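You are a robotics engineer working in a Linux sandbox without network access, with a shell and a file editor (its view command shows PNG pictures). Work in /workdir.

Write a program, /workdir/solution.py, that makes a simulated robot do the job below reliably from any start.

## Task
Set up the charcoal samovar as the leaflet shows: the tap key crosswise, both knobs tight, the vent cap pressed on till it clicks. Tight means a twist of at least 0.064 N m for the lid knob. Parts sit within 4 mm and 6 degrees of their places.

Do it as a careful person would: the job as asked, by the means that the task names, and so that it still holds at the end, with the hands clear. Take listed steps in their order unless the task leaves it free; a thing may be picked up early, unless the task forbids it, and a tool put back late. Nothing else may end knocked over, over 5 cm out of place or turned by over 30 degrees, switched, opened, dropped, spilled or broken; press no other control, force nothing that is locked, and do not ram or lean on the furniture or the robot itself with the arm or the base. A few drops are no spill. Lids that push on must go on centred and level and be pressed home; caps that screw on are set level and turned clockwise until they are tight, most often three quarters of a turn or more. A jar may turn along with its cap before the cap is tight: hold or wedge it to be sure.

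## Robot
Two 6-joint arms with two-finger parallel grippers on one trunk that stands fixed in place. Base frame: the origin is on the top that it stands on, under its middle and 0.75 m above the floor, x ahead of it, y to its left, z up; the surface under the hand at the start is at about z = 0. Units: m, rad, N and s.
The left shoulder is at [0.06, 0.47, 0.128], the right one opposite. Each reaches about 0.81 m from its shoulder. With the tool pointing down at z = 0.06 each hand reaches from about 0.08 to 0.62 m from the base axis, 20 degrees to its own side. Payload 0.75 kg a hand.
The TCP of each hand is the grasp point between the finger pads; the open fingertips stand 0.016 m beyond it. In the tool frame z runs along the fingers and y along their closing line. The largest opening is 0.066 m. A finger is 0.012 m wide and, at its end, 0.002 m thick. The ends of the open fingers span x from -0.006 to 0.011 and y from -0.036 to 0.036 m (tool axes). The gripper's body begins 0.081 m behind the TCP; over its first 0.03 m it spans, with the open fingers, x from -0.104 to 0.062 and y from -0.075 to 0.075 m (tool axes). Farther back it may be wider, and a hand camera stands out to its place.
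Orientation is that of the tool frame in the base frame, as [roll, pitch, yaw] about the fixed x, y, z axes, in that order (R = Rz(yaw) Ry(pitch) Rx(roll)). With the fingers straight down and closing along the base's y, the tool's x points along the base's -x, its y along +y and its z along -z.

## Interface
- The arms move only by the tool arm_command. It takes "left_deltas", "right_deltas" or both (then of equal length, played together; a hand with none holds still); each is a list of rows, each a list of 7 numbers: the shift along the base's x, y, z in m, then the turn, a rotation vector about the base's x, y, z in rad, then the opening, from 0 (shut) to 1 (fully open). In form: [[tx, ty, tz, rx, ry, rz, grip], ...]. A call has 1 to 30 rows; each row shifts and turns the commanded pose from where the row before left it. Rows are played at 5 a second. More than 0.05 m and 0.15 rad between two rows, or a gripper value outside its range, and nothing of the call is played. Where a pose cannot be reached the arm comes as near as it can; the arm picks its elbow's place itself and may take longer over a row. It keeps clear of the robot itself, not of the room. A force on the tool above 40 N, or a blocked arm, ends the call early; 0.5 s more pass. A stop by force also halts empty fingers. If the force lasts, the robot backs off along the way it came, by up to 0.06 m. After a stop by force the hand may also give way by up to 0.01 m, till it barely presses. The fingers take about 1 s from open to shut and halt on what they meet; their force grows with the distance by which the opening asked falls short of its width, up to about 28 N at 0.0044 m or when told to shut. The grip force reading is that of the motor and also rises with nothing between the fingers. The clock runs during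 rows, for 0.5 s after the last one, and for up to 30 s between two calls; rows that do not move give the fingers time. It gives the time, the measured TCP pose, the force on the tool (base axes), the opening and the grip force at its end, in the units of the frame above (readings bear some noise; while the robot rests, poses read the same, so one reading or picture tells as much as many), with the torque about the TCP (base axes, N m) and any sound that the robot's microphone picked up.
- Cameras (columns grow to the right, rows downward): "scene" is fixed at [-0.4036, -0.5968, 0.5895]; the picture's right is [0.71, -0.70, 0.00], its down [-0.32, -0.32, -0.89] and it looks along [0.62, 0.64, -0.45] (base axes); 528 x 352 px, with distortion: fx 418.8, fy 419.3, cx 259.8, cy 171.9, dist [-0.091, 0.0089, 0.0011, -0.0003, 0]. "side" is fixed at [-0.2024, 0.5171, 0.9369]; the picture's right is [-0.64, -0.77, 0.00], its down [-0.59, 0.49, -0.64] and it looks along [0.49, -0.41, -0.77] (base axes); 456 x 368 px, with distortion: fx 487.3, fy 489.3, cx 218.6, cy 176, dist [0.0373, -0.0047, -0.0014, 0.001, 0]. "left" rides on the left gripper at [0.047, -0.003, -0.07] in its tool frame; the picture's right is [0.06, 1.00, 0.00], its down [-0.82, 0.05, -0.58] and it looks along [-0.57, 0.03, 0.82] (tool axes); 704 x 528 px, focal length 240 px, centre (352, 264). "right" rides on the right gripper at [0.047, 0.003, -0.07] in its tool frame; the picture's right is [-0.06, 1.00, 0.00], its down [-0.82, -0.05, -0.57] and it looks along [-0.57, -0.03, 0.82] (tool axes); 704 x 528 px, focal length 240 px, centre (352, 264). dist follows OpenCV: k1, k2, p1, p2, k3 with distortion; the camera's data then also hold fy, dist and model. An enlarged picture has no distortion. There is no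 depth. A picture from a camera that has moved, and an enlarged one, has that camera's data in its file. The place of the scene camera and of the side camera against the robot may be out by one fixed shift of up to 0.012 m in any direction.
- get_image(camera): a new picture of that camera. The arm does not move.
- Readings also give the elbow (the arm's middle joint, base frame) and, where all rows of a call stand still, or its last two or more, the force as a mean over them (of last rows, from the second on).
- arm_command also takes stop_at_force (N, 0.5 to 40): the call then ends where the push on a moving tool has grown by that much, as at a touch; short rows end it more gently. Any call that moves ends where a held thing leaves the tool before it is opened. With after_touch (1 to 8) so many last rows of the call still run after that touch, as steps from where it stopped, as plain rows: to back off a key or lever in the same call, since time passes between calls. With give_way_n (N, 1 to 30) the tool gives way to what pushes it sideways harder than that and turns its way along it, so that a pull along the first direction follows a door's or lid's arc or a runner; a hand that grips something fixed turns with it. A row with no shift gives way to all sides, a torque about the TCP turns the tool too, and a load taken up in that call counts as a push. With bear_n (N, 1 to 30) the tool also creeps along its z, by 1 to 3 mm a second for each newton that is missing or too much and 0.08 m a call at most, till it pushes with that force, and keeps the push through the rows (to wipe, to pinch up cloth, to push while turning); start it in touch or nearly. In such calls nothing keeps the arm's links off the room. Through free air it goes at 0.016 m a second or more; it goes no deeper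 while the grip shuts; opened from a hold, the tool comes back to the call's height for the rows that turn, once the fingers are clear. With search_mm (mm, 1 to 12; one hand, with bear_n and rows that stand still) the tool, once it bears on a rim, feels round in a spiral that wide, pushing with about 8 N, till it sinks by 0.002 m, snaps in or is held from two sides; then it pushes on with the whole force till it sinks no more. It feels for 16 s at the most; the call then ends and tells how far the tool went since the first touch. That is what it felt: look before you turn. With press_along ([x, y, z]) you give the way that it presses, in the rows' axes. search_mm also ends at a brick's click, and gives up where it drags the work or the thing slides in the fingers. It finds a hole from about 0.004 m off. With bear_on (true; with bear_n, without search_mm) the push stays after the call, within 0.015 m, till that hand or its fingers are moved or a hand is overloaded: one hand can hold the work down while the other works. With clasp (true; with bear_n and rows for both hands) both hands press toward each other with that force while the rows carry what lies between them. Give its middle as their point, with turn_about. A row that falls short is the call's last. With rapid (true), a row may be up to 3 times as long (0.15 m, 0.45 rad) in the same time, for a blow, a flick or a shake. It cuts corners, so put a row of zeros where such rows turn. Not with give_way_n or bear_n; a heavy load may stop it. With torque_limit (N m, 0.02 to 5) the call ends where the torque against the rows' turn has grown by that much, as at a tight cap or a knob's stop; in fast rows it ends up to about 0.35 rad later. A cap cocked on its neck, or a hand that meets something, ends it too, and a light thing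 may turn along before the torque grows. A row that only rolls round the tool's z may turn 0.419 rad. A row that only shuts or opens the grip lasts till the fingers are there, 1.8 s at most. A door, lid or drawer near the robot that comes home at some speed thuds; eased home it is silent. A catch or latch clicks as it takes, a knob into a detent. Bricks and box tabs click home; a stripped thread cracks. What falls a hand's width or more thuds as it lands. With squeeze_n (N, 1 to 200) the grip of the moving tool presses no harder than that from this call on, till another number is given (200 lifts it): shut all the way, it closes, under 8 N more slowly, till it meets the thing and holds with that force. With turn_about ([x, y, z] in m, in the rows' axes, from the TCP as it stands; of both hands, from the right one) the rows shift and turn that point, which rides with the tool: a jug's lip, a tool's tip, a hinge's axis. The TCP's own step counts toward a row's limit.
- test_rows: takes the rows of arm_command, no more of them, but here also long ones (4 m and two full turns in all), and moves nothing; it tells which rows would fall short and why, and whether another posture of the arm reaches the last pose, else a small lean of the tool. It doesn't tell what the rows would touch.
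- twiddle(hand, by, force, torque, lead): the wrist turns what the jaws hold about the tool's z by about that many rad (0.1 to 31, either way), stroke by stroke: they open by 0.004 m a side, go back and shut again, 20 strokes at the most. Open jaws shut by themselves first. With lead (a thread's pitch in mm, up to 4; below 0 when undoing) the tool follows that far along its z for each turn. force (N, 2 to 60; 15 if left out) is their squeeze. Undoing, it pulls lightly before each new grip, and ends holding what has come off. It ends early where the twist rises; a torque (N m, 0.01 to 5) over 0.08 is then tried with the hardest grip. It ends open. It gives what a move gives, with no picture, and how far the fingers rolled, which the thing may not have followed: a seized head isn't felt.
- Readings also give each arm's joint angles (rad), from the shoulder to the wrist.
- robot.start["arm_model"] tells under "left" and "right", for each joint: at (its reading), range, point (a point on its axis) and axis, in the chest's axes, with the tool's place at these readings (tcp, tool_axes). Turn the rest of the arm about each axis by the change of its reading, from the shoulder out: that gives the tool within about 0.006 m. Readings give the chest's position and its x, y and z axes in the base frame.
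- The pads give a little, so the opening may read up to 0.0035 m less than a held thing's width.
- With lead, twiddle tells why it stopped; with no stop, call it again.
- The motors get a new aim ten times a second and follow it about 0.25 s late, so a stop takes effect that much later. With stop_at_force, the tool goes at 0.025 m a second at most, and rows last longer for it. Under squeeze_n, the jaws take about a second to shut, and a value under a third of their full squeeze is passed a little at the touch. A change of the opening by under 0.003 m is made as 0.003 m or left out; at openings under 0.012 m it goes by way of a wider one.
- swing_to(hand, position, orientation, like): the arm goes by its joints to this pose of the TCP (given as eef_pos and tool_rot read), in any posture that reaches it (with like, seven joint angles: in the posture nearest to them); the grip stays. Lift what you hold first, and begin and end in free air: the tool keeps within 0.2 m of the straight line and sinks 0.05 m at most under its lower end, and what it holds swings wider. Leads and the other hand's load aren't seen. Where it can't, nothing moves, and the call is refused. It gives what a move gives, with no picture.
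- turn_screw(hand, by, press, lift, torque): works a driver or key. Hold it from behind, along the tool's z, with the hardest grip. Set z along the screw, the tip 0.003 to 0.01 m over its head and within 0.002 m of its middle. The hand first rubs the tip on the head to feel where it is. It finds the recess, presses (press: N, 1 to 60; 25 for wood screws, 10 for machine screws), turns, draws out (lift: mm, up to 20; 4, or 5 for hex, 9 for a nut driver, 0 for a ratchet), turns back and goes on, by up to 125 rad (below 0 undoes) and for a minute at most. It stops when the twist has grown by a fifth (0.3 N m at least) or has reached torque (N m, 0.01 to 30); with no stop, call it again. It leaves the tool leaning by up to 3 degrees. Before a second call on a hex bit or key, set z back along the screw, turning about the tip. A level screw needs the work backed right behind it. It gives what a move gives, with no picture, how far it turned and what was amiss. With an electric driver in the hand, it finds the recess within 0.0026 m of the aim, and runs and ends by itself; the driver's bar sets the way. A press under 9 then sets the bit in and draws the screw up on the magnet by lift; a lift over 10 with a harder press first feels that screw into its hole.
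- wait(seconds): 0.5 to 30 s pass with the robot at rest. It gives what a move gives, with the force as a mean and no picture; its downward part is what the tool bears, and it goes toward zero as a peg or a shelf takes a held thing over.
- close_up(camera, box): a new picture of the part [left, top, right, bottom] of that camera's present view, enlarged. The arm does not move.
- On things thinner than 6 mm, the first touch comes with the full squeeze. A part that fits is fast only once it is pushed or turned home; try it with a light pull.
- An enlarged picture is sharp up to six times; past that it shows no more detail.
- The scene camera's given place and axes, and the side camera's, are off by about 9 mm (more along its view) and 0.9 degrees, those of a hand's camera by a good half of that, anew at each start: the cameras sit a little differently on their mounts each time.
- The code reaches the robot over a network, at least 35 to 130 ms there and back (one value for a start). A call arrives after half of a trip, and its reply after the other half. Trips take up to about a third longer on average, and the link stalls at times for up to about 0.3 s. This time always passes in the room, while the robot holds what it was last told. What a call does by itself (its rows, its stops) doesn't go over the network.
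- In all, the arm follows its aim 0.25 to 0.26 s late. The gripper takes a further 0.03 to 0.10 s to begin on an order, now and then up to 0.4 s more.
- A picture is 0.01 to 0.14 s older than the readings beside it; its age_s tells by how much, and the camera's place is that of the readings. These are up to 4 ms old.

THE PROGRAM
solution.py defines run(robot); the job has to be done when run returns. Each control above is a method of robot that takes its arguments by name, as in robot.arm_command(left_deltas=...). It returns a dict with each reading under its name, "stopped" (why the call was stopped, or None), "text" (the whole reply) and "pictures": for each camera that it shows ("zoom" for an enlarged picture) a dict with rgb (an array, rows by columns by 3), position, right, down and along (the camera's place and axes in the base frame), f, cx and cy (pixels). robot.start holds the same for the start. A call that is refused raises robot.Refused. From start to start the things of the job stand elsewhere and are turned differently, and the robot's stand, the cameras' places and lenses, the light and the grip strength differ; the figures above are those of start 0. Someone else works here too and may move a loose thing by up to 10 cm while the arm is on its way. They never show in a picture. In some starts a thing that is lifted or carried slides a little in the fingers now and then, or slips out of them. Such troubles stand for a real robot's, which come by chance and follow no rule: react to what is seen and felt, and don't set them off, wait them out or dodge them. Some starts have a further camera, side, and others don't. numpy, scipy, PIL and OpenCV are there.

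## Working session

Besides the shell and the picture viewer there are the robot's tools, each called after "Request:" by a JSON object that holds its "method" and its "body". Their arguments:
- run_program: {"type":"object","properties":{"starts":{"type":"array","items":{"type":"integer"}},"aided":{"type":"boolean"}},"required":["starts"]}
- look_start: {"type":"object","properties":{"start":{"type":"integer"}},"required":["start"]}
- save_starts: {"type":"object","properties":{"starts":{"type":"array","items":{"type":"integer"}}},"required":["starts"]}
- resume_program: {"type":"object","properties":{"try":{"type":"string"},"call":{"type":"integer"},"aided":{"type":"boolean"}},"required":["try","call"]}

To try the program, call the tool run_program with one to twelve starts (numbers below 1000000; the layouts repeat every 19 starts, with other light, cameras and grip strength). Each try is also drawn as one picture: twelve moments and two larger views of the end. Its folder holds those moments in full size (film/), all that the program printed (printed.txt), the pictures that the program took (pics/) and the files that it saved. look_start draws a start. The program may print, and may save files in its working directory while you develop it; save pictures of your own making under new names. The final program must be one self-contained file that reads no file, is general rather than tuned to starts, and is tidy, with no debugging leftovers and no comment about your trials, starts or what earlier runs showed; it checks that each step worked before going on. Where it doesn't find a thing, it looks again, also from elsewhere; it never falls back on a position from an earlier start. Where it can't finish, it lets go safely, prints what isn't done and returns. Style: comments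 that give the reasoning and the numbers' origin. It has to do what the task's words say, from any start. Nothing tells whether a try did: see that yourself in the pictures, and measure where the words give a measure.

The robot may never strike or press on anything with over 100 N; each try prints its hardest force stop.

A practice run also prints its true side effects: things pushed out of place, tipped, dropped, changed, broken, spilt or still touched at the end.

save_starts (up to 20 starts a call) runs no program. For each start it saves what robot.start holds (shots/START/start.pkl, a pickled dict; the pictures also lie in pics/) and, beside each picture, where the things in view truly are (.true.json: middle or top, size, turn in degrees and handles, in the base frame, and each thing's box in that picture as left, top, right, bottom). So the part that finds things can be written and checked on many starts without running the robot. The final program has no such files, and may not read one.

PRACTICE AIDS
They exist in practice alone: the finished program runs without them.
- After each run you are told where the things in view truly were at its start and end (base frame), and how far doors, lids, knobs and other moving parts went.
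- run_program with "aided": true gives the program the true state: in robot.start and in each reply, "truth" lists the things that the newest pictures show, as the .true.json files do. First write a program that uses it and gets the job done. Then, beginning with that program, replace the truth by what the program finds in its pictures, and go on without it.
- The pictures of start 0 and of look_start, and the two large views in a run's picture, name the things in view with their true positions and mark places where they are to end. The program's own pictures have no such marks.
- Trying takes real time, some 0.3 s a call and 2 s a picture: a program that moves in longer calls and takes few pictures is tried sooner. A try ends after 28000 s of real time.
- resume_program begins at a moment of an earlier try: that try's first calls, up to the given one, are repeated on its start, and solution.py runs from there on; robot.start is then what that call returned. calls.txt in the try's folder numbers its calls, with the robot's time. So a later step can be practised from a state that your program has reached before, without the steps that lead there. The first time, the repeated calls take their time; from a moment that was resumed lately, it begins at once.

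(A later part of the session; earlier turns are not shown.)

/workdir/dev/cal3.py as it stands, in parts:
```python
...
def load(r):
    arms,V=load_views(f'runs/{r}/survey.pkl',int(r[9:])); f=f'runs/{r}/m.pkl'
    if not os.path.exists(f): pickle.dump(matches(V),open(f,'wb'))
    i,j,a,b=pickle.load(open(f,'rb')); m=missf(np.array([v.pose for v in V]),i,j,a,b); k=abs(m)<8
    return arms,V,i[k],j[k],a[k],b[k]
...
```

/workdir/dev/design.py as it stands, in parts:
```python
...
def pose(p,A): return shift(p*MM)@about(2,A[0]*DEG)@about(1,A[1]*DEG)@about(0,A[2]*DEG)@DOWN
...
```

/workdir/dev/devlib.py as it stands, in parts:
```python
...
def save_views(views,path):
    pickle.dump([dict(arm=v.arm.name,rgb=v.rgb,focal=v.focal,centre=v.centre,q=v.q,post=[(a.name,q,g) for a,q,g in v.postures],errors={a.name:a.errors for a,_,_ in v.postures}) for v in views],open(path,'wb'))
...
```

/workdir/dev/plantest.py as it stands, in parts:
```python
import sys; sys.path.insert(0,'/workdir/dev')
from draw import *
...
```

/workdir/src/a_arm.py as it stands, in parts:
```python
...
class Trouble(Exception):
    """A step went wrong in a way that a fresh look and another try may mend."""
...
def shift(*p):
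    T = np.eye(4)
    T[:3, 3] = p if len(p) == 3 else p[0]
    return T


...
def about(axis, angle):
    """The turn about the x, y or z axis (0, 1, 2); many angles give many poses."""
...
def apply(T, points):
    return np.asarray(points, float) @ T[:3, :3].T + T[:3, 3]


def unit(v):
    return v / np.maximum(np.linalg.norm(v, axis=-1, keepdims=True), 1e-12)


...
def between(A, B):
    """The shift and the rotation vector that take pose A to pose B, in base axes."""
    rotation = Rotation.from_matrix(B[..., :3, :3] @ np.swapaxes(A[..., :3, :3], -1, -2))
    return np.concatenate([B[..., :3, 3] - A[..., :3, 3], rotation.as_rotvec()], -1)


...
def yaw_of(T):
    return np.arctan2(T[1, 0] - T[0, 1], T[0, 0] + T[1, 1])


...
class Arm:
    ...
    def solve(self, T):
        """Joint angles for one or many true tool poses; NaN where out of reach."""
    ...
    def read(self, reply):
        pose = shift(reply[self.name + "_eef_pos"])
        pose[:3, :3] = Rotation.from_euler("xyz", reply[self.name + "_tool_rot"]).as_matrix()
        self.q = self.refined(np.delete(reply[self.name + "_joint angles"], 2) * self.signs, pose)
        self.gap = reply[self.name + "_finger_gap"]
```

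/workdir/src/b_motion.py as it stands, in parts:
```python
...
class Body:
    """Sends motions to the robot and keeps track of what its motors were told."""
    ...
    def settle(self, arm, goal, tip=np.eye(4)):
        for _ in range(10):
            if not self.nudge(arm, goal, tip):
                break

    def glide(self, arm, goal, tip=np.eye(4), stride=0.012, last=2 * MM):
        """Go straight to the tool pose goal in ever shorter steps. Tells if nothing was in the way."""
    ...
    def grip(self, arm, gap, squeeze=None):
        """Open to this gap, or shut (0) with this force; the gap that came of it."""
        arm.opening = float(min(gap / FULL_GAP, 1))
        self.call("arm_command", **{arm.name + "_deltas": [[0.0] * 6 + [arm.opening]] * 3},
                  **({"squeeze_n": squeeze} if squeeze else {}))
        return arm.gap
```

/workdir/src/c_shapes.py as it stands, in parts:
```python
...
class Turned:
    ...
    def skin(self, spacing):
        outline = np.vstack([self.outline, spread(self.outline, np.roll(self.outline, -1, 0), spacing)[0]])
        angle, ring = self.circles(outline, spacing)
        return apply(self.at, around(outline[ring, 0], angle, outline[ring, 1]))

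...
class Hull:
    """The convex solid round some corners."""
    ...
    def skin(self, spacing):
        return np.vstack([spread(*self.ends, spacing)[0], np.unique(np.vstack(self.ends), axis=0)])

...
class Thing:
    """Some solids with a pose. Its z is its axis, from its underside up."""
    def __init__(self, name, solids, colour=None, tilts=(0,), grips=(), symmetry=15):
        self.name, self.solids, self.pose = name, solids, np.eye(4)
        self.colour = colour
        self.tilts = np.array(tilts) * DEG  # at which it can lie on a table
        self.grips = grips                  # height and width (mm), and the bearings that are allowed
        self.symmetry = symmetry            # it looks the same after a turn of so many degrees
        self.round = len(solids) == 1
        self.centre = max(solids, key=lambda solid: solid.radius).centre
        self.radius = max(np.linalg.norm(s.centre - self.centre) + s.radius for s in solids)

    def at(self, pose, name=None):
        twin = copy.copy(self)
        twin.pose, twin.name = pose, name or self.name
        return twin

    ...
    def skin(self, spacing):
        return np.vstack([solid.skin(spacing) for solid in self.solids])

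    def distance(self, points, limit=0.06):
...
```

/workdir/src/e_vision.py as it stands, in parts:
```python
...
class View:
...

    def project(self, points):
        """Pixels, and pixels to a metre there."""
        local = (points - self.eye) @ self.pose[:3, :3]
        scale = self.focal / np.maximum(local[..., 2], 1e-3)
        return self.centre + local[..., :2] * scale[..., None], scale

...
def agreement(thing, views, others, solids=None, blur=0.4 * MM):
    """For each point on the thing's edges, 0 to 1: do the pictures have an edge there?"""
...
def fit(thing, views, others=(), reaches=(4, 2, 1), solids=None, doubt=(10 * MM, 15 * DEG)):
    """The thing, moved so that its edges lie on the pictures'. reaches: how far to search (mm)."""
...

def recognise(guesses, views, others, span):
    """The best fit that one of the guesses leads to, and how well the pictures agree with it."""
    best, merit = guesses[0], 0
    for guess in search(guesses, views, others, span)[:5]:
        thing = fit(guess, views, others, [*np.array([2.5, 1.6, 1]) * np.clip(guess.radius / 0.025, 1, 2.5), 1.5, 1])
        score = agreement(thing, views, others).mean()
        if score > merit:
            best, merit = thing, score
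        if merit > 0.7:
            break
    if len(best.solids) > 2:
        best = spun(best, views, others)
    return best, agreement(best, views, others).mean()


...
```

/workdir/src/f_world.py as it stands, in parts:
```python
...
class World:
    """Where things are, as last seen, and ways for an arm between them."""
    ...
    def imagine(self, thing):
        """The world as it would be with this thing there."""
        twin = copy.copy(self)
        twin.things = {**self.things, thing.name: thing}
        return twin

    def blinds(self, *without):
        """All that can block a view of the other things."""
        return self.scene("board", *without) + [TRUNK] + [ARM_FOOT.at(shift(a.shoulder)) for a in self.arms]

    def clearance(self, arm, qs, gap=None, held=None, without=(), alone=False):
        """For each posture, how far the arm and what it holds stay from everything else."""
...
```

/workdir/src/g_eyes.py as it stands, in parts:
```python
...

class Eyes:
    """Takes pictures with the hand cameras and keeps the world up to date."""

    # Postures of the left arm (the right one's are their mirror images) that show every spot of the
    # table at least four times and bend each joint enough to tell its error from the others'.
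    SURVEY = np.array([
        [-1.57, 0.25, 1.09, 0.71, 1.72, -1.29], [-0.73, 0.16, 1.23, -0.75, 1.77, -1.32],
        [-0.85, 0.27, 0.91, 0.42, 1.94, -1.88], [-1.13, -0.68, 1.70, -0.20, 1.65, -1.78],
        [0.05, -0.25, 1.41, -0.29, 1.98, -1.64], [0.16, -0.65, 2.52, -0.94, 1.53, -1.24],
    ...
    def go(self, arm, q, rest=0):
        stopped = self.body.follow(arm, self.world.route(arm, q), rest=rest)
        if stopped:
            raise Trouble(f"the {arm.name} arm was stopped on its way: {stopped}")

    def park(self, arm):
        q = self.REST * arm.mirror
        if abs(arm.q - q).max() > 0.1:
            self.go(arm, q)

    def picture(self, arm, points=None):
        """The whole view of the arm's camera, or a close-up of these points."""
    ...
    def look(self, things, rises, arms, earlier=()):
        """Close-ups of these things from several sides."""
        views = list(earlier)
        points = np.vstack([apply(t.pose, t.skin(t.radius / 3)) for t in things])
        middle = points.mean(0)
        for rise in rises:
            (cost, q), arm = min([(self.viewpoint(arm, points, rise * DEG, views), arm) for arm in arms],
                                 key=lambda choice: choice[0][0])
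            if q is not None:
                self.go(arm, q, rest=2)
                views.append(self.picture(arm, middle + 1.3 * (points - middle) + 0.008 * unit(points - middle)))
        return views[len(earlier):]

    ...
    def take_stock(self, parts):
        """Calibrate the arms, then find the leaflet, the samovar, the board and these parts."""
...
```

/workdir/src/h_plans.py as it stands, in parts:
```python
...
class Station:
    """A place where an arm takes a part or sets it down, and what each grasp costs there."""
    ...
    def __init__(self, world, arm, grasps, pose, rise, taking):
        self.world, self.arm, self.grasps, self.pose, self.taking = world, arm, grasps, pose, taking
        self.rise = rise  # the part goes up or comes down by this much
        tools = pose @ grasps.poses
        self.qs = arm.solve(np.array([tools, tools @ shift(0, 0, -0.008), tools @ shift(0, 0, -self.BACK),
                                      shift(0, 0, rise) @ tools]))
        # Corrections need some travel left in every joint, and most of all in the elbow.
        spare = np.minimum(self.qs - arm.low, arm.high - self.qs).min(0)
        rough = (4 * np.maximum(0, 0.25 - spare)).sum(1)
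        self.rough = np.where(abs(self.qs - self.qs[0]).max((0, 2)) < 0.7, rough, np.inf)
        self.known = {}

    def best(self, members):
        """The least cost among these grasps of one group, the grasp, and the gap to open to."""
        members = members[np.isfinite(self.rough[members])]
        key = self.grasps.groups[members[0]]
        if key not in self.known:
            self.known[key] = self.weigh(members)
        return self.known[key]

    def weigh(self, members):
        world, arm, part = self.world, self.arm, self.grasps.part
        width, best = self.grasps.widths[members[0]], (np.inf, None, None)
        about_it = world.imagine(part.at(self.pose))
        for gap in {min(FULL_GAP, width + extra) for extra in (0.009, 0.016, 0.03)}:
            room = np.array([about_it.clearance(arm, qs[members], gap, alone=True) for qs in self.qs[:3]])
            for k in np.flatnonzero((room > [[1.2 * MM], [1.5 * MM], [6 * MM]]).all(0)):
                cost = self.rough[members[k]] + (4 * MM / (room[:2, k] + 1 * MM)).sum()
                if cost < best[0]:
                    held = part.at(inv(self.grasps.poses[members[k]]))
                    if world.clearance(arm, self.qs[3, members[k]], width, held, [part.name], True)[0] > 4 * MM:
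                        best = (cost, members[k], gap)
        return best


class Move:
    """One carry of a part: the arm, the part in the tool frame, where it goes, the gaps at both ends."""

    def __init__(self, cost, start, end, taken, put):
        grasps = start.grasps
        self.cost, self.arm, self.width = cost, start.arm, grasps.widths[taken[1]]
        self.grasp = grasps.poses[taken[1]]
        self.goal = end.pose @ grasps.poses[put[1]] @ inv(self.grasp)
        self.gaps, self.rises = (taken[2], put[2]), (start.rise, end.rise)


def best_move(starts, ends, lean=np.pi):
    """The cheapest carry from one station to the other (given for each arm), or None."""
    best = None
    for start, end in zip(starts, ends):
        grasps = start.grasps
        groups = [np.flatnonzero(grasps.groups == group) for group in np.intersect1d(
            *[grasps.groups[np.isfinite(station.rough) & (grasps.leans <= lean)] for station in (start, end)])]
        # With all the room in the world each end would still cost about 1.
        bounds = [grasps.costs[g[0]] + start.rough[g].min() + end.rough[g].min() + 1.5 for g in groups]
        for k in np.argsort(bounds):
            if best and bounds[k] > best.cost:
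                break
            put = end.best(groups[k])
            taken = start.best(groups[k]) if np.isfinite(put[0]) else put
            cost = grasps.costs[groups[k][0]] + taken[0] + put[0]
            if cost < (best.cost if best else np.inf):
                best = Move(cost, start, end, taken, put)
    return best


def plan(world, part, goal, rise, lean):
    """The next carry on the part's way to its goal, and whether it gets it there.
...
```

```bash
cd /workdir && python3 - <<'E'
p='src/c_shapes.py'; s=open(p).read()
s=s.replace('''        return np.vstack([solid.skin(spacing) for solid in self.solids])
''','''        if spacing not in self.skins:
            self.skins[spacing] = np.vstack([solid.skin(spacing) for solid in self.solids])
        return self.skins[spacing]
''').replace("        self.round = len(solids) == 1\n","        self.round, self.skins = len(solids) == 1, {}\n")
open(p,'w').write(s)
p='src/h_plans.py'; s=open(p).read()
a=s.index('    def weigh('); b=s.index('class Move:')
s=s[:a]+'''    def weigh(self, members):
        world, arm, part = self.world, self.arm, self.grasps.part
        width, options = self.grasps.widths[members[0]], []
        about_it = world.imagine(part.at(self.pose))
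        for gap in sorted({min(FULL_GAP, width + extra) for extra in (0.008, 0.016, 0.03)}):
            room = about_it.clearance(arm, self.qs[:3, members].reshape(-1, 6), gap, alone=True).reshape(3, -1)
            free = (room > [[1.2 * MM], [1.5 * MM], [1.5 * MM]]).all(0)
            members, room = members[free], room[:, free]
            options += zip(self.rough[members] + tightness(room).sum(0), members, itertools.repeat(gap))
            if not len(members):
                break
        for cost, k, gap in sorted(options)[:6]:
            held = part.at(inv(self.grasps.poses[k]))
            if world.clearance(arm, self.qs[3, k], width, held, [part.name], True)[0] > 4 * MM:
                return cost, k, gap
        return np.inf, None, None


def tightness(room):
    return 3 * MM / (room + 1 * MM)


'''+s[b:]
a=s.index('        # With all the room in'); b=s.index('            put = end.best')
s=s[:a]+'''        bounds = [grasps.costs[g[0]] + start.rough[g].min() + end.rough[g].min()
                  + 5 * tightness(min(0.012, (FULL_GAP - grasps.widths[g[0]]) / 2)) for g in groups]
        found = 0
        for k in np.argsort(bounds):
            if best and (bounds[k] > best.cost or found > 12):
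                break
'''+s[b:]
s=s.replace("            if cost < (best.cost if best else np.inf):","            found += np.isfinite(cost)\n            if cost < (best.cost if best else np.inf):")
s=s.replace("shift(0, 0, -0.008)","shift(0, 0, -0.01)")
open(p,'w').write(s)
E
cat > src/i_hands.py <<'E'


# ---------------------------------------------------------------- taking and setting down

class Hands:
    """Takes parts and sets them down, by sight."""

    def __init__(self, body, world, eyes):
        self.body, self.world, self.eyes = body, world, eyes

    def reach(self, arm, pose):
        """Go to a tool pose by a clear way."""
        q = arm.solve(pose)
        if not np.isfinite(q).all():
            raise Trouble(f"the {arm.name} arm can't reach there")
        self.eyes.go(arm, q, rest=2)

    def take(self, part, move, squeeze):
        body, world, arm = self.body, self.world, move.arm
        self.eyes.park(body.other(arm))
        body.grip(arm, move.gaps[0])
        self.reach(arm, part.pose @ move.grasp @ shift(0, 0, -Station.BACK))
        body.settle(arm, part.pose @ move.grasp @ shift(0, 0, -Station.BACK))
        view = self.eyes.picture(arm, framed([part]))
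        others = world.blinds(part.name)
        seen = fit(part, [view], others, (3, 2, 1), doubt=(0.7 * MM, 0.5 * DEG))
        log('take', part.name, between(part.pose, seen.pose) * 1e3, agreement(seen, [view], others).mean())
        if agreement(seen, [view], others).mean() < 0.35:
            raise Trouble(f"the {part.name} is no longer where it was")
        tip = inv(move.grasp) @ shift(part.centre)
        there = body.glide(arm, seen.pose @ move.grasp, tip)
        body.settle(arm, seen.pose @ move.grasp, tip)
        log(' at', there, between(arm.tool() @ tip, seen.pose @ move.grasp @ tip) * 1e3)
        tool = arm.tool()
        gap = body.grip(arm, 0, squeeze)
        log(' gap', gap * 1e3, move.width * 1e3, between(tool, arm.tool()) * 1e3)
        if not -5 * MM < gap - move.width < 2 * MM:
            raise Trouble(f"the {part.name} wasn't gripped")
        held = inv(tool) @ seen.pose
        arm.held = world.things.pop(part.name).at(shift(0, -apply(held, part.centre)[1], 0) @ held)
        body.glide(arm, shift(0, 0, move.rises[0]) @ arm.tool(), tip, last=6 * MM)

    def measure(self, arm, base, goal, views=2):
        """Find the held part and the thing it goes on in the same pictures; the arms' errors drop out."""
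        world, other = self.world, self.body.other(arm)
        part = arm.held.at(arm.tool() @ arm.held.pose)
        shown = [part, part.at(goal)]
        own = self.eyes.picture(arm, framed(shown))
        views = [own] + self.eyes.look(shown, [20] * views, [other], [own])
        others = world.blinds(base.name)
        base = fit(base, views, others, (3, 2, 1.2), doubt=(2 * MM, 1 * DEG))
        for view in views:
            there = fit(base, [view], others, (1.5, 1), doubt=(0.7 * MM, 0.15 * DEG))
            log('  anchor', between(base.pose @ inv(base.pose) @ goal, there.pose @ inv(base.pose) @ goal) * 1e3, agreement(there, [view], others).mean())
            view.shift(base.pose @ inv(there.pose))
        world.things[base.name] = base
        others = world.blinds(part.name)
        seen, merit = recognise([part], views, others, (0.006,) * 3, spin=False)
        log(' held', between(part.pose, seen.pose) * 1e3, merit)
        keep(views, [base, seen])
        if merit < 0.35:
            raise Trouble(f"the {part.name} isn't in the hand as it should be")
        arm.held = seen.at(inv(arm.tool()) @ seen.pose)
        return base

    def put(self, move, base, depth):
        """Set the held part down on its base; its last depth of the way down leads it in."""
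        body, world, arm = self.body, self.world, move.arm
        seat = inv(base.pose) @ move.goal

        def tool(height):
            goal = world.things[base.name].pose @ seat @ shift(0, 0, height)
            if arm.held.round:  # how it is spun in the hand doesn't matter
                goal = goal @ about(2, yaw_of(inv(move.grasp @ arm.held.pose) ))
            return goal @ inv(arm.held.pose)

        self.reach(arm, tool(move.rises[1]))
        body.settle(arm, tool(depth + 0.007), arm.held.pose)
        self.measure(arm, base, base.pose @ seat)
        tip = arm.held.pose
        body.settle(arm, tool(depth + 0.004), tip)
        log(' hover', between(arm.tool() @ tip, tool(depth + 0.004) @ tip) * 1e3)
        there = body.glide(arm, tool(-0.002), tip, stride=3 * MM)
        log(' down', there, between(arm.tool() @ tip, tool(0) @ tip) * 1e3)
        return there

    def release(self, move):
        body, arm = self.body, move.arm
        part, arm.held = arm.held.at(arm.tool() @ arm.held.pose), None
        self.world.things[part.name] = part
        body.grip(arm, move.gaps[1])
        body.glide(arm, arm.tool() @ shift(0, 0, -Station.BACK), last=5 * MM)
        return part
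E
python3 - <<'E'
p='/workdir/src/g_eyes.py'; s=open(p).read()
s=s.replace('''class Eyes:''','''def framed(things):
    """Points round these things, with a margin, for a close-up to show."""
    points = np.vstack([apply(thing.pose, thing.skin(thing.radius / 3)) for thing in things])
    out = points - points.mean(0)
    return points + 0.3 * out + 0.008 * unit(out)


class Eyes:''')
s=s.replace("        middle = points.mean(0)\n        for rise","        for rise").replace("self.picture(arm, middle + 1.3 * (points - middle) + 0.008 * unit(points - middle))","self.picture(arm, framed(things))")
open(p,'w').write(s)
p='/workdir/src/e_vision.py'; s=open(p).read()
s=s.replace('''    def project(self, points):''','''    def shift(self, T):
        """Correct the camera's pose by this motion."""
        self.pose = T @ self.pose
        self.eye = self.pose[:3, 3]

    def project(self, points):''')
s=s.replace("def recognise(guesses, views, others, span):","def recognise(guesses, views, others, span, spin=True):").replace("    if len(best.solids) > 2:","    if spin and len(best.solids) > 2:")
open(p,'w').write(s)
E
cat >> dev/devlib.py <<'E'
from draw0 import *
E
cat > dev/draw0.py <<'E'
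E
sed -i '$ d' dev/devlib.py; rm dev/draw0.py
cat >> dev/devlib.py <<'E'
PROTO={t.name:t for t in (SAMOVAR,BOARD,STAND,KEY,LID,KNOB,CAP,CROWN,POT,POT_LID)}
def proto(n): return PROTO['knob' if 'knob' in n else n]
def log(*a): print(*[np.round(x,1) if isinstance(x,np.ndarray) else round(float(x),2) if isinstance(x,(float,np.floating)) else x for x in a],flush=True)
_K=[0]
def keep(views,things):
    _K[0]+=1; save_views(views,f'k{_K[0]}.pkl'); pickle.dump(([(t.name,t.pose) for t in things],[v.pose for v in views]),open(f'k{_K[0]}t.pkl','wb'))
class Counting:
    def __init__(s,robot,start=None,n=0): s._r=robot; s.start=start or robot.start; s.n=n; s.Refused=robot.Refused
    def __getattr__(s,k):
        f=getattr(s._r,k)
        def g(**a):
            r=f(**a); s.n+=1; return r
        return g
def save(b,w,tag,**extra):
    pickle.dump(dict(n=b.robot.n,start={k:v for k,v in b.robot.start.items() if k!='pictures'},floor=w.floor,things={n:(t if n=='leaflet' else t.pose) for n,t in w.things.items() if n!='leaflet'},
      leaflet=np.vstack(w.things['leaflet'].solids[0].ends) if 'leaflet' in w.things else None,extra=extra,
      arms=[{**{k:getattr(a,k) for k in('errors','cast','q','gap','aim','slack','opening')},'held':a.held and (a.held.name,a.held.pose)} for a in b.arms]),open(tag+'.state','wb')); print('saved',tag,'at call',b.robot.n,'t',b.reply['time_s'],flush=True)
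def restore(robot,path):
    d=pickle.load(open(path,'rb')); b=Body(Counting(robot,d['start'],d['n']) if robot else type('R',(),dict(start=d['start']))); w=World(b.arms); w.floor=d['floor']
    for a,x in zip(b.arms,d['arms']):
        for k,v in x.items(): setattr(a,k,v)
        if a.held: a.held=proto(a.held[0]).at(a.held[1],a.held[0])
    w.things={n:proto(n).at(p,n) for n,p in d['things'].items()}
    if d['leaflet'] is not None: w.things['leaflet']=Thing('leaflet',[Hull(d['leaflet']/MM)])
    return b,w,d['extra']
E
cat > solution.py <<'E'
import sys; sys.path.insert(0,'/workdir/dev')
from devlib import *
def run(robot):
    b=Body(Counting(robot)); w=World(b.arms); e=Eyes(b,w); h=Hands(b,w,e)
    e.take_stock([LID,CROWN,POT,POT_LID,KEY,KNOB.at(np.eye(4),'first knob'),KNOB.at(np.eye(4),'second knob'),CAP]); save(b,w,'stock')
    S=w.things['samovar']; part=w.things['tap key']
    m,final=plan(w,part,S.pose@shift(-SOCKET,0,.094),.035,np.pi); log(m.arm.name,final,m.cost)
    h.take(part,m,28); save(b,w,'key')
    h.put(m,S,.023); h.release(m)
    t=w.things['tap key']; keep(e.look([t],(40,30),[m.arm]),[t])
    save(b,w,'keydone')
E
```

```text
(no output)
```

Request:
{"method": "run_program", "body": {"starts": [0,1]}}

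```text
start 0: the program ran to its end; ended at 612 s after 302 calls; force stops 0; side effects: none; picture: runs/016_start0/film.png
truly, at the start (base frame, m): tap key middle [0.225, 0.125, 0.039], turned -117.0 degrees; ring lid middle [0.335, 0.197, 0.023], turned -90.0 degrees; samovar crown middle [0.198, 0.25, 0.028], turned -17.0 degrees; small teapot middle [0.359, -0.255, 0.046], turned 51.0 degrees; small teapot lid middle [0.169, -0.298, 0.024], turned -36.0 degrees; lid knob middle [0.223, -0.223, 0.021], turned -19.0 degrees; lid knob middle [0.145, -0.211, 0.021], turned 110.0 degrees; steam vent cap middle [0.118, 0.107, 0.01], turned -134.0 degrees; charcoal samovar middle [0.269, -0.025, 0.125], turned -90.0 degrees; tea board middle [0.275, -0.025, 0.017], turned -90.0 degrees; charcoal samovar leaflet middle [0.539, 0.28, 0.133], turned -91.0 degrees
truly, at the end (base frame, m): tap key middle [0.189, -0.027, 0.131], turned -91.0 degrees; ring lid middle [0.335, 0.197, 0.023], turned -90.0 degrees; samovar crown middle [0.198, 0.25, 0.028], turned -17.0 degrees; small teapot middle [0.36, -0.259, 0.046], turned 65.0 degrees; small teapot lid middle [0.169, -0.298, 0.024], turned -36.0 degrees; lid knob middle [0.224, -0.221, 0.02], turned 53.0 degrees; lid knob middle [0.156, -0.108, 0.021], turned -63.0 degrees; steam vent cap middle [0.118, 0.107, 0.01], turned -137.0 degrees; charcoal samovar middle [0.269, -0.026, 0.125], turned -89.0 degrees; tea board middle [0.275, -0.025, 0.017], turned -90.0 degrees
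saved stock at call 240 t 514.4
left True 1.33
take tap key [-0.   0.2 -0.1  2.   4.2 -0.4] 0.82
 at True [-0.6  0.5  1.5 -5.9  1.9 -4.1]
 gap 34.6 36.0 [-0.1 -0.3 -0.   0.1  0.  -2. ]
saved key at call 259 t 545.9
  anchor [-0.2  0.2 -0.  -0.1  0.1 -0.2] 0.83
  anchor [ 0.  -0.2 -0.  -0.4 -0.   1.1] 0.69
  anchor [ 0.1 -0.6 -0.  -0.2  0.1  3. ] 0.59
 held [-0.  -0.5  0.5 -0.3 10.3  5.4] 0.7
 hover [ -0.6   0.1  -1.2 -27.3  -4.   -5.7]
 down True [  0.2   1.1   2.9 -27.5  -5.7   1.6]
saved keydone at call 302 t 611.7

start 1: the program crashed; ended at 650 s after 314 calls; force stops 0; side effects: none; picture: runs/016_start1/film.png
truly, at the start (base frame, m): tap key middle [0.13, 0.15, 0.041], turned -90.0 degrees; ring lid middle [0.262, 0.326, 0.023], turned -50.0 degrees; samovar crown middle [0.062, 0.267, 0.025], turned 47.0 degrees; small teapot middle [0.344, -0.222, 0.046], turned -64.0 degrees; small teapot lid middle [0.169, -0.279, 0.024], turned 37.0 degrees; lid knob middle [0.196, 0.171, 0.021], turned -1.0 degrees; lid knob middle [0.115, -0.13, 0.024], turned -90.0 degrees; steam vent cap middle [0.153, -0.124, 0.017], turned 50.0 degrees; charcoal samovar middle [0.219, 0.025, 0.125], turned -90.0 degrees; tea board middle [0.225, 0.025, 0.017], turned -90.0 degrees; charcoal samovar leaflet middle [0.489, 0.311, 0.133], turned -90.0 degrees
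truly, at the end (base frame, m): tap key middle [0.13, 0.15, 0.041], turned -90.0 degrees; ring lid middle [0.262, 0.326, 0.023], turned -50.0 degrees; samovar crown middle [0.062, 0.267, 0.025], turned 47.0 degrees; small teapot middle [0.344, -0.222, 0.046], turned -64.0 degrees; small teapot lid middle [0.169, -0.279, 0.024], turned 37.0 degrees; lid knob middle [0.207, 0.112, 0.021], turned 110.0 degrees; lid knob middle [0.115, -0.13, 0.024], turned -90.0 degrees; steam vent cap middle [0.157, -0.124, 0.016], turned -9.0 degrees; charcoal samovar leaflet middle [0.489, 0.311, 0.133], turned -90.0 degrees; charcoal samovar middle [0.219, 0.025, 0.125], turned -90.0 degrees; tea board middle [0.225, 0.025, 0.017], turned -90.0 degrees
Traceback (most recent call last):
  File "solution.py", line 5, in run
    e.take_stock([LID,CROWN,POT,POT_LID,KEY,KNOB.at(np.eye(4),'first knob'),KNOB.at(np.eye(4),'second knob'),CAP]); save(b,w,'stock')
    ~~~~~~~~~~~~^^^^^^^^^^^^^^^^^^^^^^^^^^^^^^^^^^^^^^^^^^^^^^^^^^^^^^^^^^^^^^^^^^^^^^^^^^^^^^^^^^^^^^^^^^^^^^^^^^
  File "/workdir/src/g_eyes.py", line 144, in take_stock
    self.find(part.name)
    ~~~~~~~~~^^^^^^^^^^^
  File "/workdir/src/g_eyes.py", line 176, in find
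    raise Trouble(f"the {name} isn't to be seen")
devlib.Trouble: the tap key isn't to be seen
```

```bash
cd /workdir; ls; ls src dev runs | head -100; wc -l src/*.py; cat solution.py
```

```text
dev
mont.py
pics
runs
shots
solution.py
src
start0
v
dev:
PO.pkl
__pycache__
cal1.py
cal2.py
cal3.py
coll.py
design.py
devlib.py
draw.py
errfit.py
errfit2.py
kin.py
look.py
old.py
plantest.py
refine.py
rings.py
sfm.py
shp.py
vw.py
x0.py

runs:
002_start1
003_start5
004_start5
005_start5
006_start5
006_start7
007_start5
008_start5
009_start5
010_start5
011_start0
011_start3
012_start0
012_start1
012_start12
012_start3
012_start7
012_start8
013_start0
013_start1
013_start12
013_start13
013_start3
013_start8
014_start0
015_start0
016_start0
016_start1

src:
a_arm.py
b_motion.py
c_shapes.py
d_parts.py
e_vision.py
f_world.py
g_eyes.py
h_plans.py
i_hands.py
  181 src/a_arm.py
  130 src/b_motion.py
  180 src/c_shapes.py
   71 src/d_parts.py
  382 src/e_vision.py
  113 src/f_world.py
  178 src/g_eyes.py
  138 src/h_plans.py
   93 src/i_hands.py
 1466 total
import sys; sys.path.insert(0,'/workdir/dev')
from devlib import *
def run(robot):
    b=Body(Counting(robot)); w=World(b.arms); e=Eyes(b,w); h=Hands(b,w,e)
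    e.take_stock([LID,CROWN,POT,POT_LID,KEY,KNOB.at(np.eye(4),'first knob'),KNOB.at(np.eye(4),'second knob'),CAP]); save(b,w,'stock')
    S=w.things['samovar']; part=w.things['tap key']
    m,final=plan(w,part,S.pose@shift(-SOCKET,0,.094),.035,np.pi); log(m.arm.name,final,m.cost)
    h.take(part,m,28); save(b,w,'key')
    h.put(m,S,.023); h.release(m)
    t=w.things['tap key']; keep(e.look([t],(40,30),[m.arm]),[t])
    save(b,w,'keydone')
```

```bash
cd /workdir; cat src/a_arm.py src/b_motion.py
```

```text
import copy
import itertools

import cv2
import numpy as np
from scipy.optimize import least_squares
from scipy.spatial import ConvexHull
from scipy.spatial.transform import Rotation

MM = 1e-3
DEG = np.pi / 180
UP = np.array([0.0, 0.0, 1.0])
DOWN = np.diag([-1.0, 1.0, -1.0, 1.0])  # fingers straight down, closing along y
FULL_GAP = 0.066


class Trouble(Exception):
    """A step went wrong in a way that a fresh look and another try may mend."""


# ---------------------------------------------------------------- poses (4 x 4 matrices)

def shift(*p):
    T = np.eye(4)
    T[:3, 3] = p if len(p) == 3 else p[0]
    return T


def turn(vector):
    T = np.eye(4)
    T[:3, :3] = Rotation.from_rotvec(vector).as_matrix()
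    return T


def about(axis, angle):
    """The turn about the x, y or z axis (0, 1, 2); many angles give many poses."""
    angle = np.asarray(angle, float)
    T = np.zeros(angle.shape + (4, 4))
    i, j = (axis + 1) % 3, (axis + 2) % 3
    T[..., axis, axis] = T[..., 3, 3] = 1
    T[..., i, i] = T[..., j, j] = np.cos(angle)
    T[..., j, i], T[..., i, j] = np.sin(angle), -np.sin(angle)
    return T


def inv(T):
    return np.linalg.inv(T)


def apply(T, points):
    return np.asarray(points, float) @ T[:3, :3].T + T[:3, 3]


def unit(v):
    return v / np.maximum(np.linalg.norm(v, axis=-1, keepdims=True), 1e-12)


def wrap(angle):
    return (angle + np.pi) % (2 * np.pi) - np.pi


def between(A, B):
    """The shift and the rotation vector that take pose A to pose B, in base axes."""
    rotation = Rotation.from_matrix(B[..., :3, :3] @ np.swapaxes(A[..., :3, :3], -1, -2))
    return np.concatenate([B[..., :3, 3] - A[..., :3, 3], rotation.as_rotvec()], -1)


def moved(T, step):
    """The converse of between."""
    return shift(T[:3, 3] + step[:3]) @ turn(step[3:]) @ shift(-T[:3, 3]) @ T


def aligning(a, b):
    """The shortest turn that takes direction a to direction b."""
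    axis = np.cross(a, b)
    if np.linalg.norm(axis) < 1e-9:
        axis = np.cross(a, [0.6, 0.8, 0.01])
    return turn(unit(axis) * np.arccos(np.clip(unit(a) @ unit(b), -1, 1)))


def tilt_of(T):
    return np.arccos(np.clip(T[2, 2], -1, 1))


def yaw_of(T):
    return np.arctan2(T[1, 0] - T[0, 1], T[0, 0] + T[1, 1])


# ---------------------------------------------------------------- one arm

class Arm:
    """Kinematics of one arm, as its motors read (nominal) and as it truly stands (tool)."""

    # Half the width of the band in which a joint's friction holds it against its motor (rad),
    # measured by stepping each joint's aim to and fro.
    STICTION = np.array([2.5, 16, 7, 4.5, 5.5, 4.5]) * 1e-3
    # The hand cameras' stated places in the tool frame, with more digits than the data sheet's.
    CAMERA = {"left": shift(0.0473, -0.0028, -0.0700) @ turn([-0.4908, -0.4618, 1.4599]),
              "right": shift(0.0473, 0.0030, -0.0704) @ turn([-0.4695, -0.4983, 1.5747])}

    def __init__(self, name, start):
        self.name = name
        model = start["arm_model"][name]
        joints = [0, 1, 3, 4, 5, 6]  # the third of the seven listed joints is rigid
        point, at = np.array(model["point"]), np.array(model["at"])
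        # One arm is the other's mirror image: its waist and both rolls count the other way.
        mirror = np.sign(model["axis"][0][2])
        self.signs = np.array([mirror, 1, 1, mirror, 1, mirror])
        self.mirror = np.where([1, 0, 0, 1, 0, 1], np.sign(point[1][1]), 1)
        self.shoulder = point[1] + start["chest position"]
        upper = point[3] - point[1]
        self.upper = np.linalg.norm(upper)
        self.crank = np.arctan2(upper @ np.cross(model["axis"][1], UP), upper[2]) - at[1]
        self.fore = np.linalg.norm(point[5] - point[3])
        self.hand = np.linalg.norm(model["tcp"] - point[5])
        # Stay off the stops, and off the straight elbow and wrist, where a pose no longer
        # tells the joints where to go.
        self.low, self.high = (np.array(model["range"])[joints] + [0.05, -0.05]).T
        self.low[2], self.low[4] = self.crank + 0.2, 0.2
        self.errors = np.zeros(17)
        self.cast = np.zeros(3)    # of its camera's colours
        self.read(start)
        self.aim = self.q.copy()   # the joint angles that the motors are told
        self.slack = np.zeros(6)   # where each aim lies in its friction band, -1 to 1
        self.opening = 1.0
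        self.held = None

    def chain(self, q):
        """Frames of the elbow, the wrist and the tool for one or many sets of joint angles."""
        q = np.moveaxis(np.asarray(q), -1, 0)
        elbow = (shift(self.shoulder) @ about(2, q[0]) @ about(1, q[1] + self.crank)
                 @ shift(0, 0, self.upper))
        wrist = elbow @ about(1, q[2] - self.crank) @ shift(0, 0, self.fore) @ about(2, q[3])
        return elbow, wrist, wrist @ about(1, q[4]) @ about(2, q[5]) @ shift(0, 0, self.hand)

    def nominal(self, q):
        return self.chain(q)[2]

    def base(self, errors):
        return (shift(self.shoulder + errors[12:15]) @ turn([*errors[15:17], 0])
                @ shift(-self.shoulder))

    def tool(self, q=None, errors=None):
        """The true tool pose. errors: 6 joint zeros, 6 of the camera's mount, 5 of the base."""
        errors = self.errors if errors is None else errors
        return self.base(errors) @ self.nominal((self.q if q is None else q) + errors[:6])

    def mount(self, errors=None):
        errors = self.errors if errors is None else errors
        return moved(self.CAMERA[self.name], errors[6:12])

    def solve(self, T):
        """Joint angles for one or many true tool poses; NaN where out of reach."""
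        T = inv(self.base(self.errors)) @ T
        x, y, z = np.moveaxis(T[..., :3, 3] - self.hand * T[..., :3, 2] - self.shoulder, -1, 0)
        waist, out = np.arctan2(y, x), np.hypot(x, y)
        cosine = (out ** 2 + z ** 2 - self.upper ** 2 - self.fore ** 2) / (2 * self.upper * self.fore)
        bend = np.arccos(np.clip(cosine, -1, 1))
        lean = np.arctan2(out, z) - np.arctan2(self.fore * np.sin(bend),
                                               self.upper + self.fore * np.cos(bend))
        M = about(1, -lean - bend) @ about(2, -waist) @ T
        q = np.stack([waist, lean - self.crank, bend + self.crank,
                      np.arctan2(M[..., 1, 2], M[..., 0, 2]), np.arccos(np.clip(M[..., 2, 2], -1, 1)),
                      np.arctan2(M[..., 2, 1], -M[..., 2, 0])], -1) - self.errors[:6]
        return np.where(((q >= self.low) & (q <= self.high)).all(-1, keepdims=True), q, np.nan)

    def jacobian(self, q, tail=np.eye(4)):
        return between(self.nominal(q) @ tail, self.nominal(q + 1e-5 * np.eye(6)) @ tail).T / 1e-5

    def refined(self, q, pose, tail=np.eye(4)):
        """Joint readings come in steps of 1.5 mrad; a reported pose is finer and mends them."""
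        weight = np.array([1 / 0.15e-3] * 3 + [1 / 0.4e-3] * 3)
        J = self.jacobian(q, tail) * weight[:, None]
        miss = between(self.nominal(q) @ tail, pose) * weight
        return q + np.linalg.solve(J.T @ J + np.eye(6) / 1e-3 ** 2, J.T @ miss)

    def read(self, reply):
        pose = shift(reply[self.name + "_eef_pos"])
        pose[:3, :3] = Rotation.from_euler("xyz", reply[self.name + "_tool_rot"]).as_matrix()
        self.q = self.refined(np.delete(reply[self.name + "_joint angles"], 2) * self.signs, pose)
        self.gap = reply[self.name + "_finger_gap"]


# ---------------------------------------------------------------- moving the arms

class Body:
    """Sends motions to the robot and keeps track of what its motors were told."""

    def __init__(self, robot):
        self.robot = robot
        self.arms = [Arm(name, robot.start) for name in ("left", "right")]
        self.reply = robot.start

    def other(self, arm):
        return self.arms[arm is self.arms[0]]

    def call(self, control, **arguments):
        self.reply = getattr(self.robot, control)(**arguments)
        for arm in self.arms:
            arm.read(self.reply)
        return self.reply

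    def sync(self, arm):
        """Tell the arm the pose it stands in, so that its aim is known exactly (in free air)."""
        T = arm.nominal(arm.q)
        arm.aim, arm.slack = arm.q.copy(), np.zeros(6)
        self.call("swing_to", hand=arm.name, position=T[:3, 3].tolist(),
                  orientation=Rotation.from_matrix(T[:3, :3]).as_euler("xyz").tolist(),
                  like=np.insert(arm.q * arm.signs, 2, 0).tolist())

    def play(self, arm, aims, rest=0, **options):
        """Play one row for each set of joint aims, then rest for so many rows."""
        aims = np.vstack([arm.aim, *aims, *[aims[-1]] * rest])
        poses = arm.nominal(aims)
        rows = np.c_[between(poses[:-1], poses[1:]), np.full(len(aims) - 1, arm.opening)]
        before = arm.q
        for first in range(0, len(rows), 30):
            reply = self.call("arm_command", **{arm.name + "_deltas": rows[first:first + 30].tolist()},
                              **options)
            if reply["stopped"]:
                arm.aim, arm.slack = arm.q.copy(), np.zeros(6)
                return reply["stopped"]
        went = arm.q - before
        arm.slack = np.clip(arm.slack + (aims[-1] - arm.aim - went) / arm.STICTION, -1, 1)
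        if len(aims) > 2 + rest:
            last = aims[-1] - aims[max(0, len(aims) - rest - 5)]
            arm.slack = np.where(abs(last) > 2 * arm.STICTION, np.sign(last), arm.slack)
        else:
            arm.slack = np.where(abs(went) > 1.5e-3, np.sign(went), arm.slack)
        arm.aim = aims[-1]
        return None

    def follow(self, arm, path, speed=1.0, rest=0):
        """Go through the joint-space corners of path; speed 1 is 0.15 m/s or 0.65 rad/s."""
        corners = np.vstack([arm.aim, *path])
        dense = np.vstack([np.linspace(a, b, 30, endpoint=False)
                           for a, b in zip(corners, corners[1:])] + [corners[-1]])
        poses = arm.nominal(dense)
        steps = between(poses[:-1], poses[1:])
        cost = np.max([np.linalg.norm(steps[:, :3], axis=1) / 0.03,
                       np.linalg.norm(steps[:, 3:], axis=1) / 0.13,
                       abs(np.diff(dense, axis=0)).max(1) / 0.15], 0) / speed
        clock = np.r_[0, np.cumsum(cost + 1e-9)]
        ticks = np.linspace(0, clock[-1], int(np.ceil(clock[-1])) + 1)[1:]
        return self.play(arm, np.stack([np.interp(ticks, clock, j) for j in dense.T], 1), rest)

    def step(self, arm, step, rows):
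        """Move the joints by this much. One that turns back first has its friction band to cross."""
        cross = 0.8 * np.where(step != 0, np.sign(step) - arm.slack, 0) * arm.STICTION
        stopped = self.play(arm, arm.aim + cross + np.linspace(0, 1, rows + 1)[1:, None] * step, rest=2)
        if stopped:
            raise Trouble(f"the {arm.name} arm was stopped: {stopped}")

    def nudge(self, arm, goal, tip, slop=(0.4 * MM, 0.8 * MM, 0.4 * DEG)):
        """A small step that brings the tip (a pose in the tool frame) nearer to where the goal puts it.

        Every joint that moves adds its own scatter, so only those move that are worth it, and
        none if all is as good as the slop (sideways, in height, in angle) asks. Tells if any did.
        """
        weight = 1 / np.repeat(slop, (2, 1, 3))
        miss = between(arm.tool() @ tip, goal @ tip) * weight
        J = arm.jacobian(arm.q + arm.errors[:6], tip) * weight[:, None]

        def cost(step):
            # A joint's aim comes in steps of 1.5 mrad, and its band is known to about a fifth.
            scatter = (step != 0) * (1.2e-3 + 0.2 * abs(np.sign(step) - arm.slack) * arm.STICTION + 0.1 * abs(step))
            return ((miss - J @ step) ** 2).sum() + ((J * scatter) ** 2).sum()

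        steps = [np.linalg.solve((J * some).T @ (J * some) + np.eye(6) / 0.1 ** 2, (J * some).T @ miss)
                 for some in itertools.product((0, 1), repeat=6)]
        step = min(steps, key=cost)
        if cost(step) > cost(steps[0]) - 1:
            return False
        self.step(arm, step, 1 + int(abs(step).max() / 0.015))
        return True

    def settle(self, arm, goal, tip=np.eye(4)):
        for _ in range(10):
            if not self.nudge(arm, goal, tip):
                break

    def glide(self, arm, goal, tip=np.eye(4), stride=0.012, last=2 * MM):
        """Go straight to the tool pose goal in ever shorter steps. Tells if nothing was in the way."""
        first = arm.tool() @ tip
        way = between(first, goal @ tip)
        length = max(np.linalg.norm(way[:3]), 0.1 * np.linalg.norm(way[3:]), 1e-6)
        done, stalls = 0.0, 0
        while done < length - 0.7 * last:
            ahead = min(length, done + (last if stalls else np.clip(0.5 * (length - done), last, stride)))
            pose = moved(first, way * ahead / length) @ inv(tip)
            if ahead - done > 4 * MM:
                q = arm.solve(pose)
                if not np.isfinite(q).all():
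                    raise Trouble(f"the {arm.name} arm can't reach along its line")
                self.step(arm, np.where(abs(q - arm.q) > 2e-3, q - arm.q, 0), 1 + int((ahead - done) / (6 * MM)))
            else:
                self.nudge(arm, pose, tip, (0.4 * MM, 0.4 * MM, 0.4 * DEG))
            scale = np.array([1, 1, 1, 0.1, 0.1, 0.1])
            now = length * (between(first, arm.tool() @ tip) * scale) @ (way * scale) / ((way * scale) ** 2).sum()
            stalls = stalls + 1 if now - done < 0.25 * (ahead - done) else 0
            done = now
            if stalls == 4:
                return False
        return True

    def grip(self, arm, gap, squeeze=None):
        """Open to this gap, or shut (0) with this force; the gap that came of it."""
        arm.opening = float(min(gap / FULL_GAP, 1))
        self.call("arm_command", **{arm.name + "_deltas": [[0.0] * 6 + [arm.opening]] * 3},
                  **({"squeeze_n": squeeze} if squeeze else {}))
        return arm.gap
```

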